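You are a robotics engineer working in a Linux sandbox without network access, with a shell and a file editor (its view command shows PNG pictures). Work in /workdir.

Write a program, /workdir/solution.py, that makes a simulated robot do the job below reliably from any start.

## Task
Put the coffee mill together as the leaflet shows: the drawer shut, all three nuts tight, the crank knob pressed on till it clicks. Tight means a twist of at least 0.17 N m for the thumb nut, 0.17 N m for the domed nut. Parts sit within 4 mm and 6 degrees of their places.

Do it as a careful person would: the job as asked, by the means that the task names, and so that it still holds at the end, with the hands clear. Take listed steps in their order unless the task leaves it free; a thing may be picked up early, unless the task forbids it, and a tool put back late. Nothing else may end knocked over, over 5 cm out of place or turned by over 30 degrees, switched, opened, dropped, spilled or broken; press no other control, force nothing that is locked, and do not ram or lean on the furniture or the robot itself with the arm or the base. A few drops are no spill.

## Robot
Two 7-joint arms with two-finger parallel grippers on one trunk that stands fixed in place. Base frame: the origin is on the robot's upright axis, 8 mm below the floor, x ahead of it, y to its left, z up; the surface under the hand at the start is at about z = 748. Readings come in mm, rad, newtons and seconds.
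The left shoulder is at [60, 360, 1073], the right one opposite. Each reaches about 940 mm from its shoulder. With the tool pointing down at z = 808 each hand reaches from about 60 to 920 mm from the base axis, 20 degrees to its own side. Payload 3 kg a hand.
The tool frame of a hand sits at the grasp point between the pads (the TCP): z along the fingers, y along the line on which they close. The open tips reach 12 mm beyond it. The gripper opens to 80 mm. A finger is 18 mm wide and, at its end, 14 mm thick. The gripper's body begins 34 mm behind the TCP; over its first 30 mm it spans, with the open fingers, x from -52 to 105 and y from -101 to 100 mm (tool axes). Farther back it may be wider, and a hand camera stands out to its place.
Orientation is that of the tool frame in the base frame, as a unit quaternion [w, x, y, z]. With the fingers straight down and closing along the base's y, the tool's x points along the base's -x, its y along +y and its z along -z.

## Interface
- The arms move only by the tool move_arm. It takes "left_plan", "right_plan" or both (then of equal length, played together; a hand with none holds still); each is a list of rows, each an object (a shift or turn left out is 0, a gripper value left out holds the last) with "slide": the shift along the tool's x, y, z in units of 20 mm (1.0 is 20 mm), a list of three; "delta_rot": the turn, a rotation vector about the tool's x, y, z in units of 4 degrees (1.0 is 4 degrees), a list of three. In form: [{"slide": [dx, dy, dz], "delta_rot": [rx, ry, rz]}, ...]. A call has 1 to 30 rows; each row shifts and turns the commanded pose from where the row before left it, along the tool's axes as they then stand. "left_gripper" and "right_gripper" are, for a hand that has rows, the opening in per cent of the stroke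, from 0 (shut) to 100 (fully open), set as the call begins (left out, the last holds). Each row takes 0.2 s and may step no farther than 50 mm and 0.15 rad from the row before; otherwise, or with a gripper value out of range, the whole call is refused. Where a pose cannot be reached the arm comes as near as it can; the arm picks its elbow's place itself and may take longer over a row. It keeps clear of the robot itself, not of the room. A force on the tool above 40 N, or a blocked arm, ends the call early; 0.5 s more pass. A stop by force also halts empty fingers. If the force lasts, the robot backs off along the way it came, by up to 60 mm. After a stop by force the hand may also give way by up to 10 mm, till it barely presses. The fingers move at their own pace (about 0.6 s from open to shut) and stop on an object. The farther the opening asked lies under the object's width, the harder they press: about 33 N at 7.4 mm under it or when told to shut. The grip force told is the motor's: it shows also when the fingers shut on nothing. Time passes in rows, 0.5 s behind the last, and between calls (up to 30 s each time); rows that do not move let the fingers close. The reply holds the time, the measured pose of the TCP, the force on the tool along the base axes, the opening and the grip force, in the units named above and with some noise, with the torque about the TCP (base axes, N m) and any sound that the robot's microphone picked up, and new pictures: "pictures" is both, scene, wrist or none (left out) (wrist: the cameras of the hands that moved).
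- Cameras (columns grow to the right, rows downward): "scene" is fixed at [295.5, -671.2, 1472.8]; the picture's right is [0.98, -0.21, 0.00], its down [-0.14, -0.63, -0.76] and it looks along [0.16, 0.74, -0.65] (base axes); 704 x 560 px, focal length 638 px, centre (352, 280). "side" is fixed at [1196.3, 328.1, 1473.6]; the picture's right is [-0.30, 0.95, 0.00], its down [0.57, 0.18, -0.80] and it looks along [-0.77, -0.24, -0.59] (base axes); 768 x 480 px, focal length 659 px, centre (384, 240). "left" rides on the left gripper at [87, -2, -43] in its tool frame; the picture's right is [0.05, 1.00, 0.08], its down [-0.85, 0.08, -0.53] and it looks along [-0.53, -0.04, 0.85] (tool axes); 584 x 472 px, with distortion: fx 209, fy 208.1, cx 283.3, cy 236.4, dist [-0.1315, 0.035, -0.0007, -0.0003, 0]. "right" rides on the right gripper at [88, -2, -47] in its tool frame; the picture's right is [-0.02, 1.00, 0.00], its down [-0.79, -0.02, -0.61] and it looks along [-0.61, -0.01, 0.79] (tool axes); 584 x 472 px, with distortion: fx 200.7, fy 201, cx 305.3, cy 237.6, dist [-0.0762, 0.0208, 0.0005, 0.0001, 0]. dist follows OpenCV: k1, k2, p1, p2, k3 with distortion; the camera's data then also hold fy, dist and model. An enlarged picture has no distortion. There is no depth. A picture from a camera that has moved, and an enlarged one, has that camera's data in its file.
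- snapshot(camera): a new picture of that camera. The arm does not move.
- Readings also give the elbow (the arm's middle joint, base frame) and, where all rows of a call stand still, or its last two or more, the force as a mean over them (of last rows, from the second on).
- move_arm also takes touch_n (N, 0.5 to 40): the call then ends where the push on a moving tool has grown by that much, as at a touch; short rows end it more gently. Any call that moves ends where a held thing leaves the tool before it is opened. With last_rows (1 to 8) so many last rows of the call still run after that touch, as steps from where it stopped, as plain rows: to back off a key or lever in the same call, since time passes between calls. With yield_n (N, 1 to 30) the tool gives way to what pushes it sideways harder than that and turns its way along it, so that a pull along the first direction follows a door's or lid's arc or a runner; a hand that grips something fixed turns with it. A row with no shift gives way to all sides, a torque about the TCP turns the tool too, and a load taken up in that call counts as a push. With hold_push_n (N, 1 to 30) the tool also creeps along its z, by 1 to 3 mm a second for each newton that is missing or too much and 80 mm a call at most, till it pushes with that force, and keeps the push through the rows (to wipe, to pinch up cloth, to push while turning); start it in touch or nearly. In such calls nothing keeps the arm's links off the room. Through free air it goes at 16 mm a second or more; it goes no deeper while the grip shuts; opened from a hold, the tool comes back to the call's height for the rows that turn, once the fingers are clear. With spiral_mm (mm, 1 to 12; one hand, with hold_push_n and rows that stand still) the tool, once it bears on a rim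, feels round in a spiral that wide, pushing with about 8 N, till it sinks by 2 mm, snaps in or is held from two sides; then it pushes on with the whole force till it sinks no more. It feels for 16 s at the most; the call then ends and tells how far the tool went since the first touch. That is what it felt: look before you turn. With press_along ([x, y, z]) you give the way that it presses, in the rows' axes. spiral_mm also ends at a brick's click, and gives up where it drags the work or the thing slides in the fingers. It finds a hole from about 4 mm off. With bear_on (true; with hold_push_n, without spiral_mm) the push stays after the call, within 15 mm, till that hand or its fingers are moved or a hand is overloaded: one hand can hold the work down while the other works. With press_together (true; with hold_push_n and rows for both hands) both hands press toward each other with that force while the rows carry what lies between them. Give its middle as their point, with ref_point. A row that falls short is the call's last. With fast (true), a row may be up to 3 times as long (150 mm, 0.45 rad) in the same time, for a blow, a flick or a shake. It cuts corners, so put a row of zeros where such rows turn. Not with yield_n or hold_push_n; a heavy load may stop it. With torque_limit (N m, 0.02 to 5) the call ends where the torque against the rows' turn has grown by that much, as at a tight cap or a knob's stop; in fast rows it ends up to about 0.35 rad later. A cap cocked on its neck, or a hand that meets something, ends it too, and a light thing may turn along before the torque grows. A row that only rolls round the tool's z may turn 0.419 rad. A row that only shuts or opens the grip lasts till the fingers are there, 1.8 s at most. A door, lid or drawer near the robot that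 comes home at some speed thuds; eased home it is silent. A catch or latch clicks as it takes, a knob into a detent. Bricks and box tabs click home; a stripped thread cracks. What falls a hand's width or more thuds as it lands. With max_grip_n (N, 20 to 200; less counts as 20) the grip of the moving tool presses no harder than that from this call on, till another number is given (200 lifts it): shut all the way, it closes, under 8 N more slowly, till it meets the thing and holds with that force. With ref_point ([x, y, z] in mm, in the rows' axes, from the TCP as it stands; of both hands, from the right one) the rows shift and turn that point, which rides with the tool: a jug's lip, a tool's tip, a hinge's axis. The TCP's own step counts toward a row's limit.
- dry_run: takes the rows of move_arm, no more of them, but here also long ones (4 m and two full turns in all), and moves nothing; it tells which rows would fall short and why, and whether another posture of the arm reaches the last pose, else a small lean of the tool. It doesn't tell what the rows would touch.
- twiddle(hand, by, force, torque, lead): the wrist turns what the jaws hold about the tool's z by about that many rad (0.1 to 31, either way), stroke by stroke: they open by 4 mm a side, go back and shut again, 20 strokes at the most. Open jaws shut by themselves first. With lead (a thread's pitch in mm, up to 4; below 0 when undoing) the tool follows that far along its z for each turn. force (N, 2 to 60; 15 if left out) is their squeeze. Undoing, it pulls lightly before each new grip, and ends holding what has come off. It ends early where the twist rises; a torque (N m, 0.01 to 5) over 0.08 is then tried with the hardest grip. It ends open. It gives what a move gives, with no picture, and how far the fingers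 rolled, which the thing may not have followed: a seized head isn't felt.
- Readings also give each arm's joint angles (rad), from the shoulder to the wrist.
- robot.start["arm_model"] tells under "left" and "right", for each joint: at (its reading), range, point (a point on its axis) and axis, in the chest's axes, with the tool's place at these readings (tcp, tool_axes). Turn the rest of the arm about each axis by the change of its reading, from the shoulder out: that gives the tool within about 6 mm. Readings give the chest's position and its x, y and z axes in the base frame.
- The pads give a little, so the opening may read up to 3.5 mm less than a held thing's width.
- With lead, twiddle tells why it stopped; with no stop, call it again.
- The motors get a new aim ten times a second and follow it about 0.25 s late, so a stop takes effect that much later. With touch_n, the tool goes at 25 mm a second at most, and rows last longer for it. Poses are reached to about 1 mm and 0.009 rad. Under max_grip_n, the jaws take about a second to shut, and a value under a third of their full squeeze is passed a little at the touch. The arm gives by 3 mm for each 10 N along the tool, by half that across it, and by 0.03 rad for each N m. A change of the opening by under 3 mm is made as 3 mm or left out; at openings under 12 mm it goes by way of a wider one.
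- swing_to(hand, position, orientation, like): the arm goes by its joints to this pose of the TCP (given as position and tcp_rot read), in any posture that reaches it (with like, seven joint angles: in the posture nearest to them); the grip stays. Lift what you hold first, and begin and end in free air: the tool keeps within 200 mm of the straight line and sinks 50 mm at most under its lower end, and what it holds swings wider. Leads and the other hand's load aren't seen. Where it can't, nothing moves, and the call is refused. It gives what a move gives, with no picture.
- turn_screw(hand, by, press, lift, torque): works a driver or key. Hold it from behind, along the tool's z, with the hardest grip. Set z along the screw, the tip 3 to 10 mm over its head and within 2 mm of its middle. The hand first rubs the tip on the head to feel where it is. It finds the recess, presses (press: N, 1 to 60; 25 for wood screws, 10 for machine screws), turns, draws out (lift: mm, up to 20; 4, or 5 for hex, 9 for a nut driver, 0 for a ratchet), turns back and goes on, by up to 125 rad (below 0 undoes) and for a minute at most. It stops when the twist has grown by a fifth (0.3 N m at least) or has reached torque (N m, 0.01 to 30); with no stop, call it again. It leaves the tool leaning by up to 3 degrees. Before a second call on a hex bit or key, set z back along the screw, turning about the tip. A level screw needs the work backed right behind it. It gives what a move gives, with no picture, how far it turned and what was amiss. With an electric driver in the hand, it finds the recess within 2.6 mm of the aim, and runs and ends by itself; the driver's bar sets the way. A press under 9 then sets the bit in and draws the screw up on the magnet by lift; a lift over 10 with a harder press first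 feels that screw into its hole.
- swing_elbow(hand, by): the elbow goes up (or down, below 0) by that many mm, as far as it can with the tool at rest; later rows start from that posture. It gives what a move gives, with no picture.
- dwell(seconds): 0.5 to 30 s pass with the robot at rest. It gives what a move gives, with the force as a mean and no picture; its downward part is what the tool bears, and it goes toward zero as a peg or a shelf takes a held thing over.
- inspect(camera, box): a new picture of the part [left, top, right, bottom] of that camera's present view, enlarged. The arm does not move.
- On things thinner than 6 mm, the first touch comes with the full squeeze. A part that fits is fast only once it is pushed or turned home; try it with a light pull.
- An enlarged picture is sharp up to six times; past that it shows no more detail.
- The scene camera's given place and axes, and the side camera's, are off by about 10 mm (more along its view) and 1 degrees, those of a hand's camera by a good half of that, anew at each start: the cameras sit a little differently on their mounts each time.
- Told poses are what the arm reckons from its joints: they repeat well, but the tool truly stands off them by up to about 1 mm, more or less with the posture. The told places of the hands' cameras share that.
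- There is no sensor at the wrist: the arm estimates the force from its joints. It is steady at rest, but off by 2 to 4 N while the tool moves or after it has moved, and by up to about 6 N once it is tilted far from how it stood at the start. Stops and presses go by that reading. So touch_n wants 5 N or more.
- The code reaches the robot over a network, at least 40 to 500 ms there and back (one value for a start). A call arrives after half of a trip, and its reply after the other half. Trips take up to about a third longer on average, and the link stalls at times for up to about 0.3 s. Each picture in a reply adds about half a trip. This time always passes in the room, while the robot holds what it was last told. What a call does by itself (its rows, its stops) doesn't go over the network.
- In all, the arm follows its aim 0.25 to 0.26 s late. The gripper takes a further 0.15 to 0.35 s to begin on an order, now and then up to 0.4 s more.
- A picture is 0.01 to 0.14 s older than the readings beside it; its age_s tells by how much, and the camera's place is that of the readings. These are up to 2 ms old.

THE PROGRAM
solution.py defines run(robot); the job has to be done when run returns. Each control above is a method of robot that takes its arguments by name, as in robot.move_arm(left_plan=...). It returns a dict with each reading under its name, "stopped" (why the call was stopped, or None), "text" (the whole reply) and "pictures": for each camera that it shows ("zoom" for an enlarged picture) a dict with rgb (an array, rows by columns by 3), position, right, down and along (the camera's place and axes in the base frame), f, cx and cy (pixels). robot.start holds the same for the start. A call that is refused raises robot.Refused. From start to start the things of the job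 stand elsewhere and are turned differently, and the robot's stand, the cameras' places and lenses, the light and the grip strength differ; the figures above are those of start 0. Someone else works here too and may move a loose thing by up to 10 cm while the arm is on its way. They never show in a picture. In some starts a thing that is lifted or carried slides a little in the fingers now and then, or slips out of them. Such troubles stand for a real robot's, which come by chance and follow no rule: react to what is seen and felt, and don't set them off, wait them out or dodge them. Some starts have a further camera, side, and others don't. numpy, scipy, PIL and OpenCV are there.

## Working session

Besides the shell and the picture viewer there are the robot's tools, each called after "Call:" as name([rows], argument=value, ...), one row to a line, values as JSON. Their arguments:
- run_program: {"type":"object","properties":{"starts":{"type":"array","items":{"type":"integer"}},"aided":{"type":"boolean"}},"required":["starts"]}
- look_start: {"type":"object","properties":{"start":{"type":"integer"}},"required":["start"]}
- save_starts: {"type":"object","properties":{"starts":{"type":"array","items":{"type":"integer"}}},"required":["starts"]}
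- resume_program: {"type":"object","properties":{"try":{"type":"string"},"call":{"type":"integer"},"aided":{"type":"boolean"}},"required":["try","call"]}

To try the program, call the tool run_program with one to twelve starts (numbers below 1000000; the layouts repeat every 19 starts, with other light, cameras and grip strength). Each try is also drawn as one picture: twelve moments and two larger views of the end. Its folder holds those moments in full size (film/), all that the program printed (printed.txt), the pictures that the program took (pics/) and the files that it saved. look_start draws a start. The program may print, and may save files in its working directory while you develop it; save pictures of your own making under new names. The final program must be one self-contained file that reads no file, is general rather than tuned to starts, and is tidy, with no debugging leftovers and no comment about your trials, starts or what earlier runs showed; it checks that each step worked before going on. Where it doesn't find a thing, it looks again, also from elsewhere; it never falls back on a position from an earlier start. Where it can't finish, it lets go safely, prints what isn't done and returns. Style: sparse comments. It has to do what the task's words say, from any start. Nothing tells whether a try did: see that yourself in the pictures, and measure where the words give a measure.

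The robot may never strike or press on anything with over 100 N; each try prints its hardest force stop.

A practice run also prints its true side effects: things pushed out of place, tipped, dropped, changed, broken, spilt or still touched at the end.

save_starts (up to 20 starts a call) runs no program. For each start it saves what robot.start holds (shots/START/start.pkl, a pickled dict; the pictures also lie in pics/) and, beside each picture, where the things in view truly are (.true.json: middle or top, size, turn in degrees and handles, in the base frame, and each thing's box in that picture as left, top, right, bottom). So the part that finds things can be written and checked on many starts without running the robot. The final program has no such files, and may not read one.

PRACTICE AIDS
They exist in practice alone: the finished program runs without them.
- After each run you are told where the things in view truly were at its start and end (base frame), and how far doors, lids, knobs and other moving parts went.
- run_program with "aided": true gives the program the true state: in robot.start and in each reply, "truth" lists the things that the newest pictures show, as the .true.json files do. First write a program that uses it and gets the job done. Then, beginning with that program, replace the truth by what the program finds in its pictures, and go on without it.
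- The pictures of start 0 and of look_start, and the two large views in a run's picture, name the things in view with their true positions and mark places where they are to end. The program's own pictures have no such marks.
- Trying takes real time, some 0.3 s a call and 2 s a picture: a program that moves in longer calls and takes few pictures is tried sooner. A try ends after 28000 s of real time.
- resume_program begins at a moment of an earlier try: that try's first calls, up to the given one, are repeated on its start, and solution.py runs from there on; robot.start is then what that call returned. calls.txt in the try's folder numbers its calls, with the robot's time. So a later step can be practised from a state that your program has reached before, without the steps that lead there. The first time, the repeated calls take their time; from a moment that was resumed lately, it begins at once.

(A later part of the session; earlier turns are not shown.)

View /workdir/v/a.png

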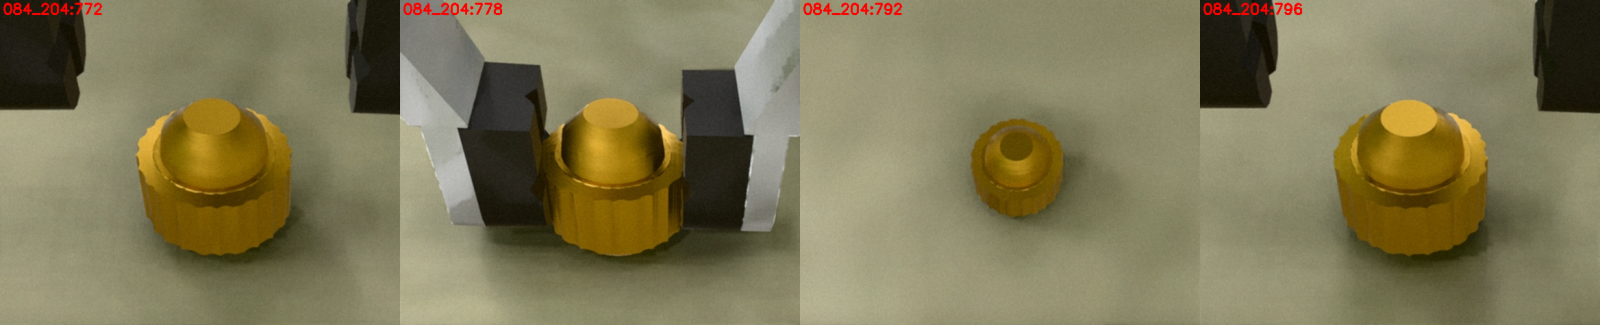

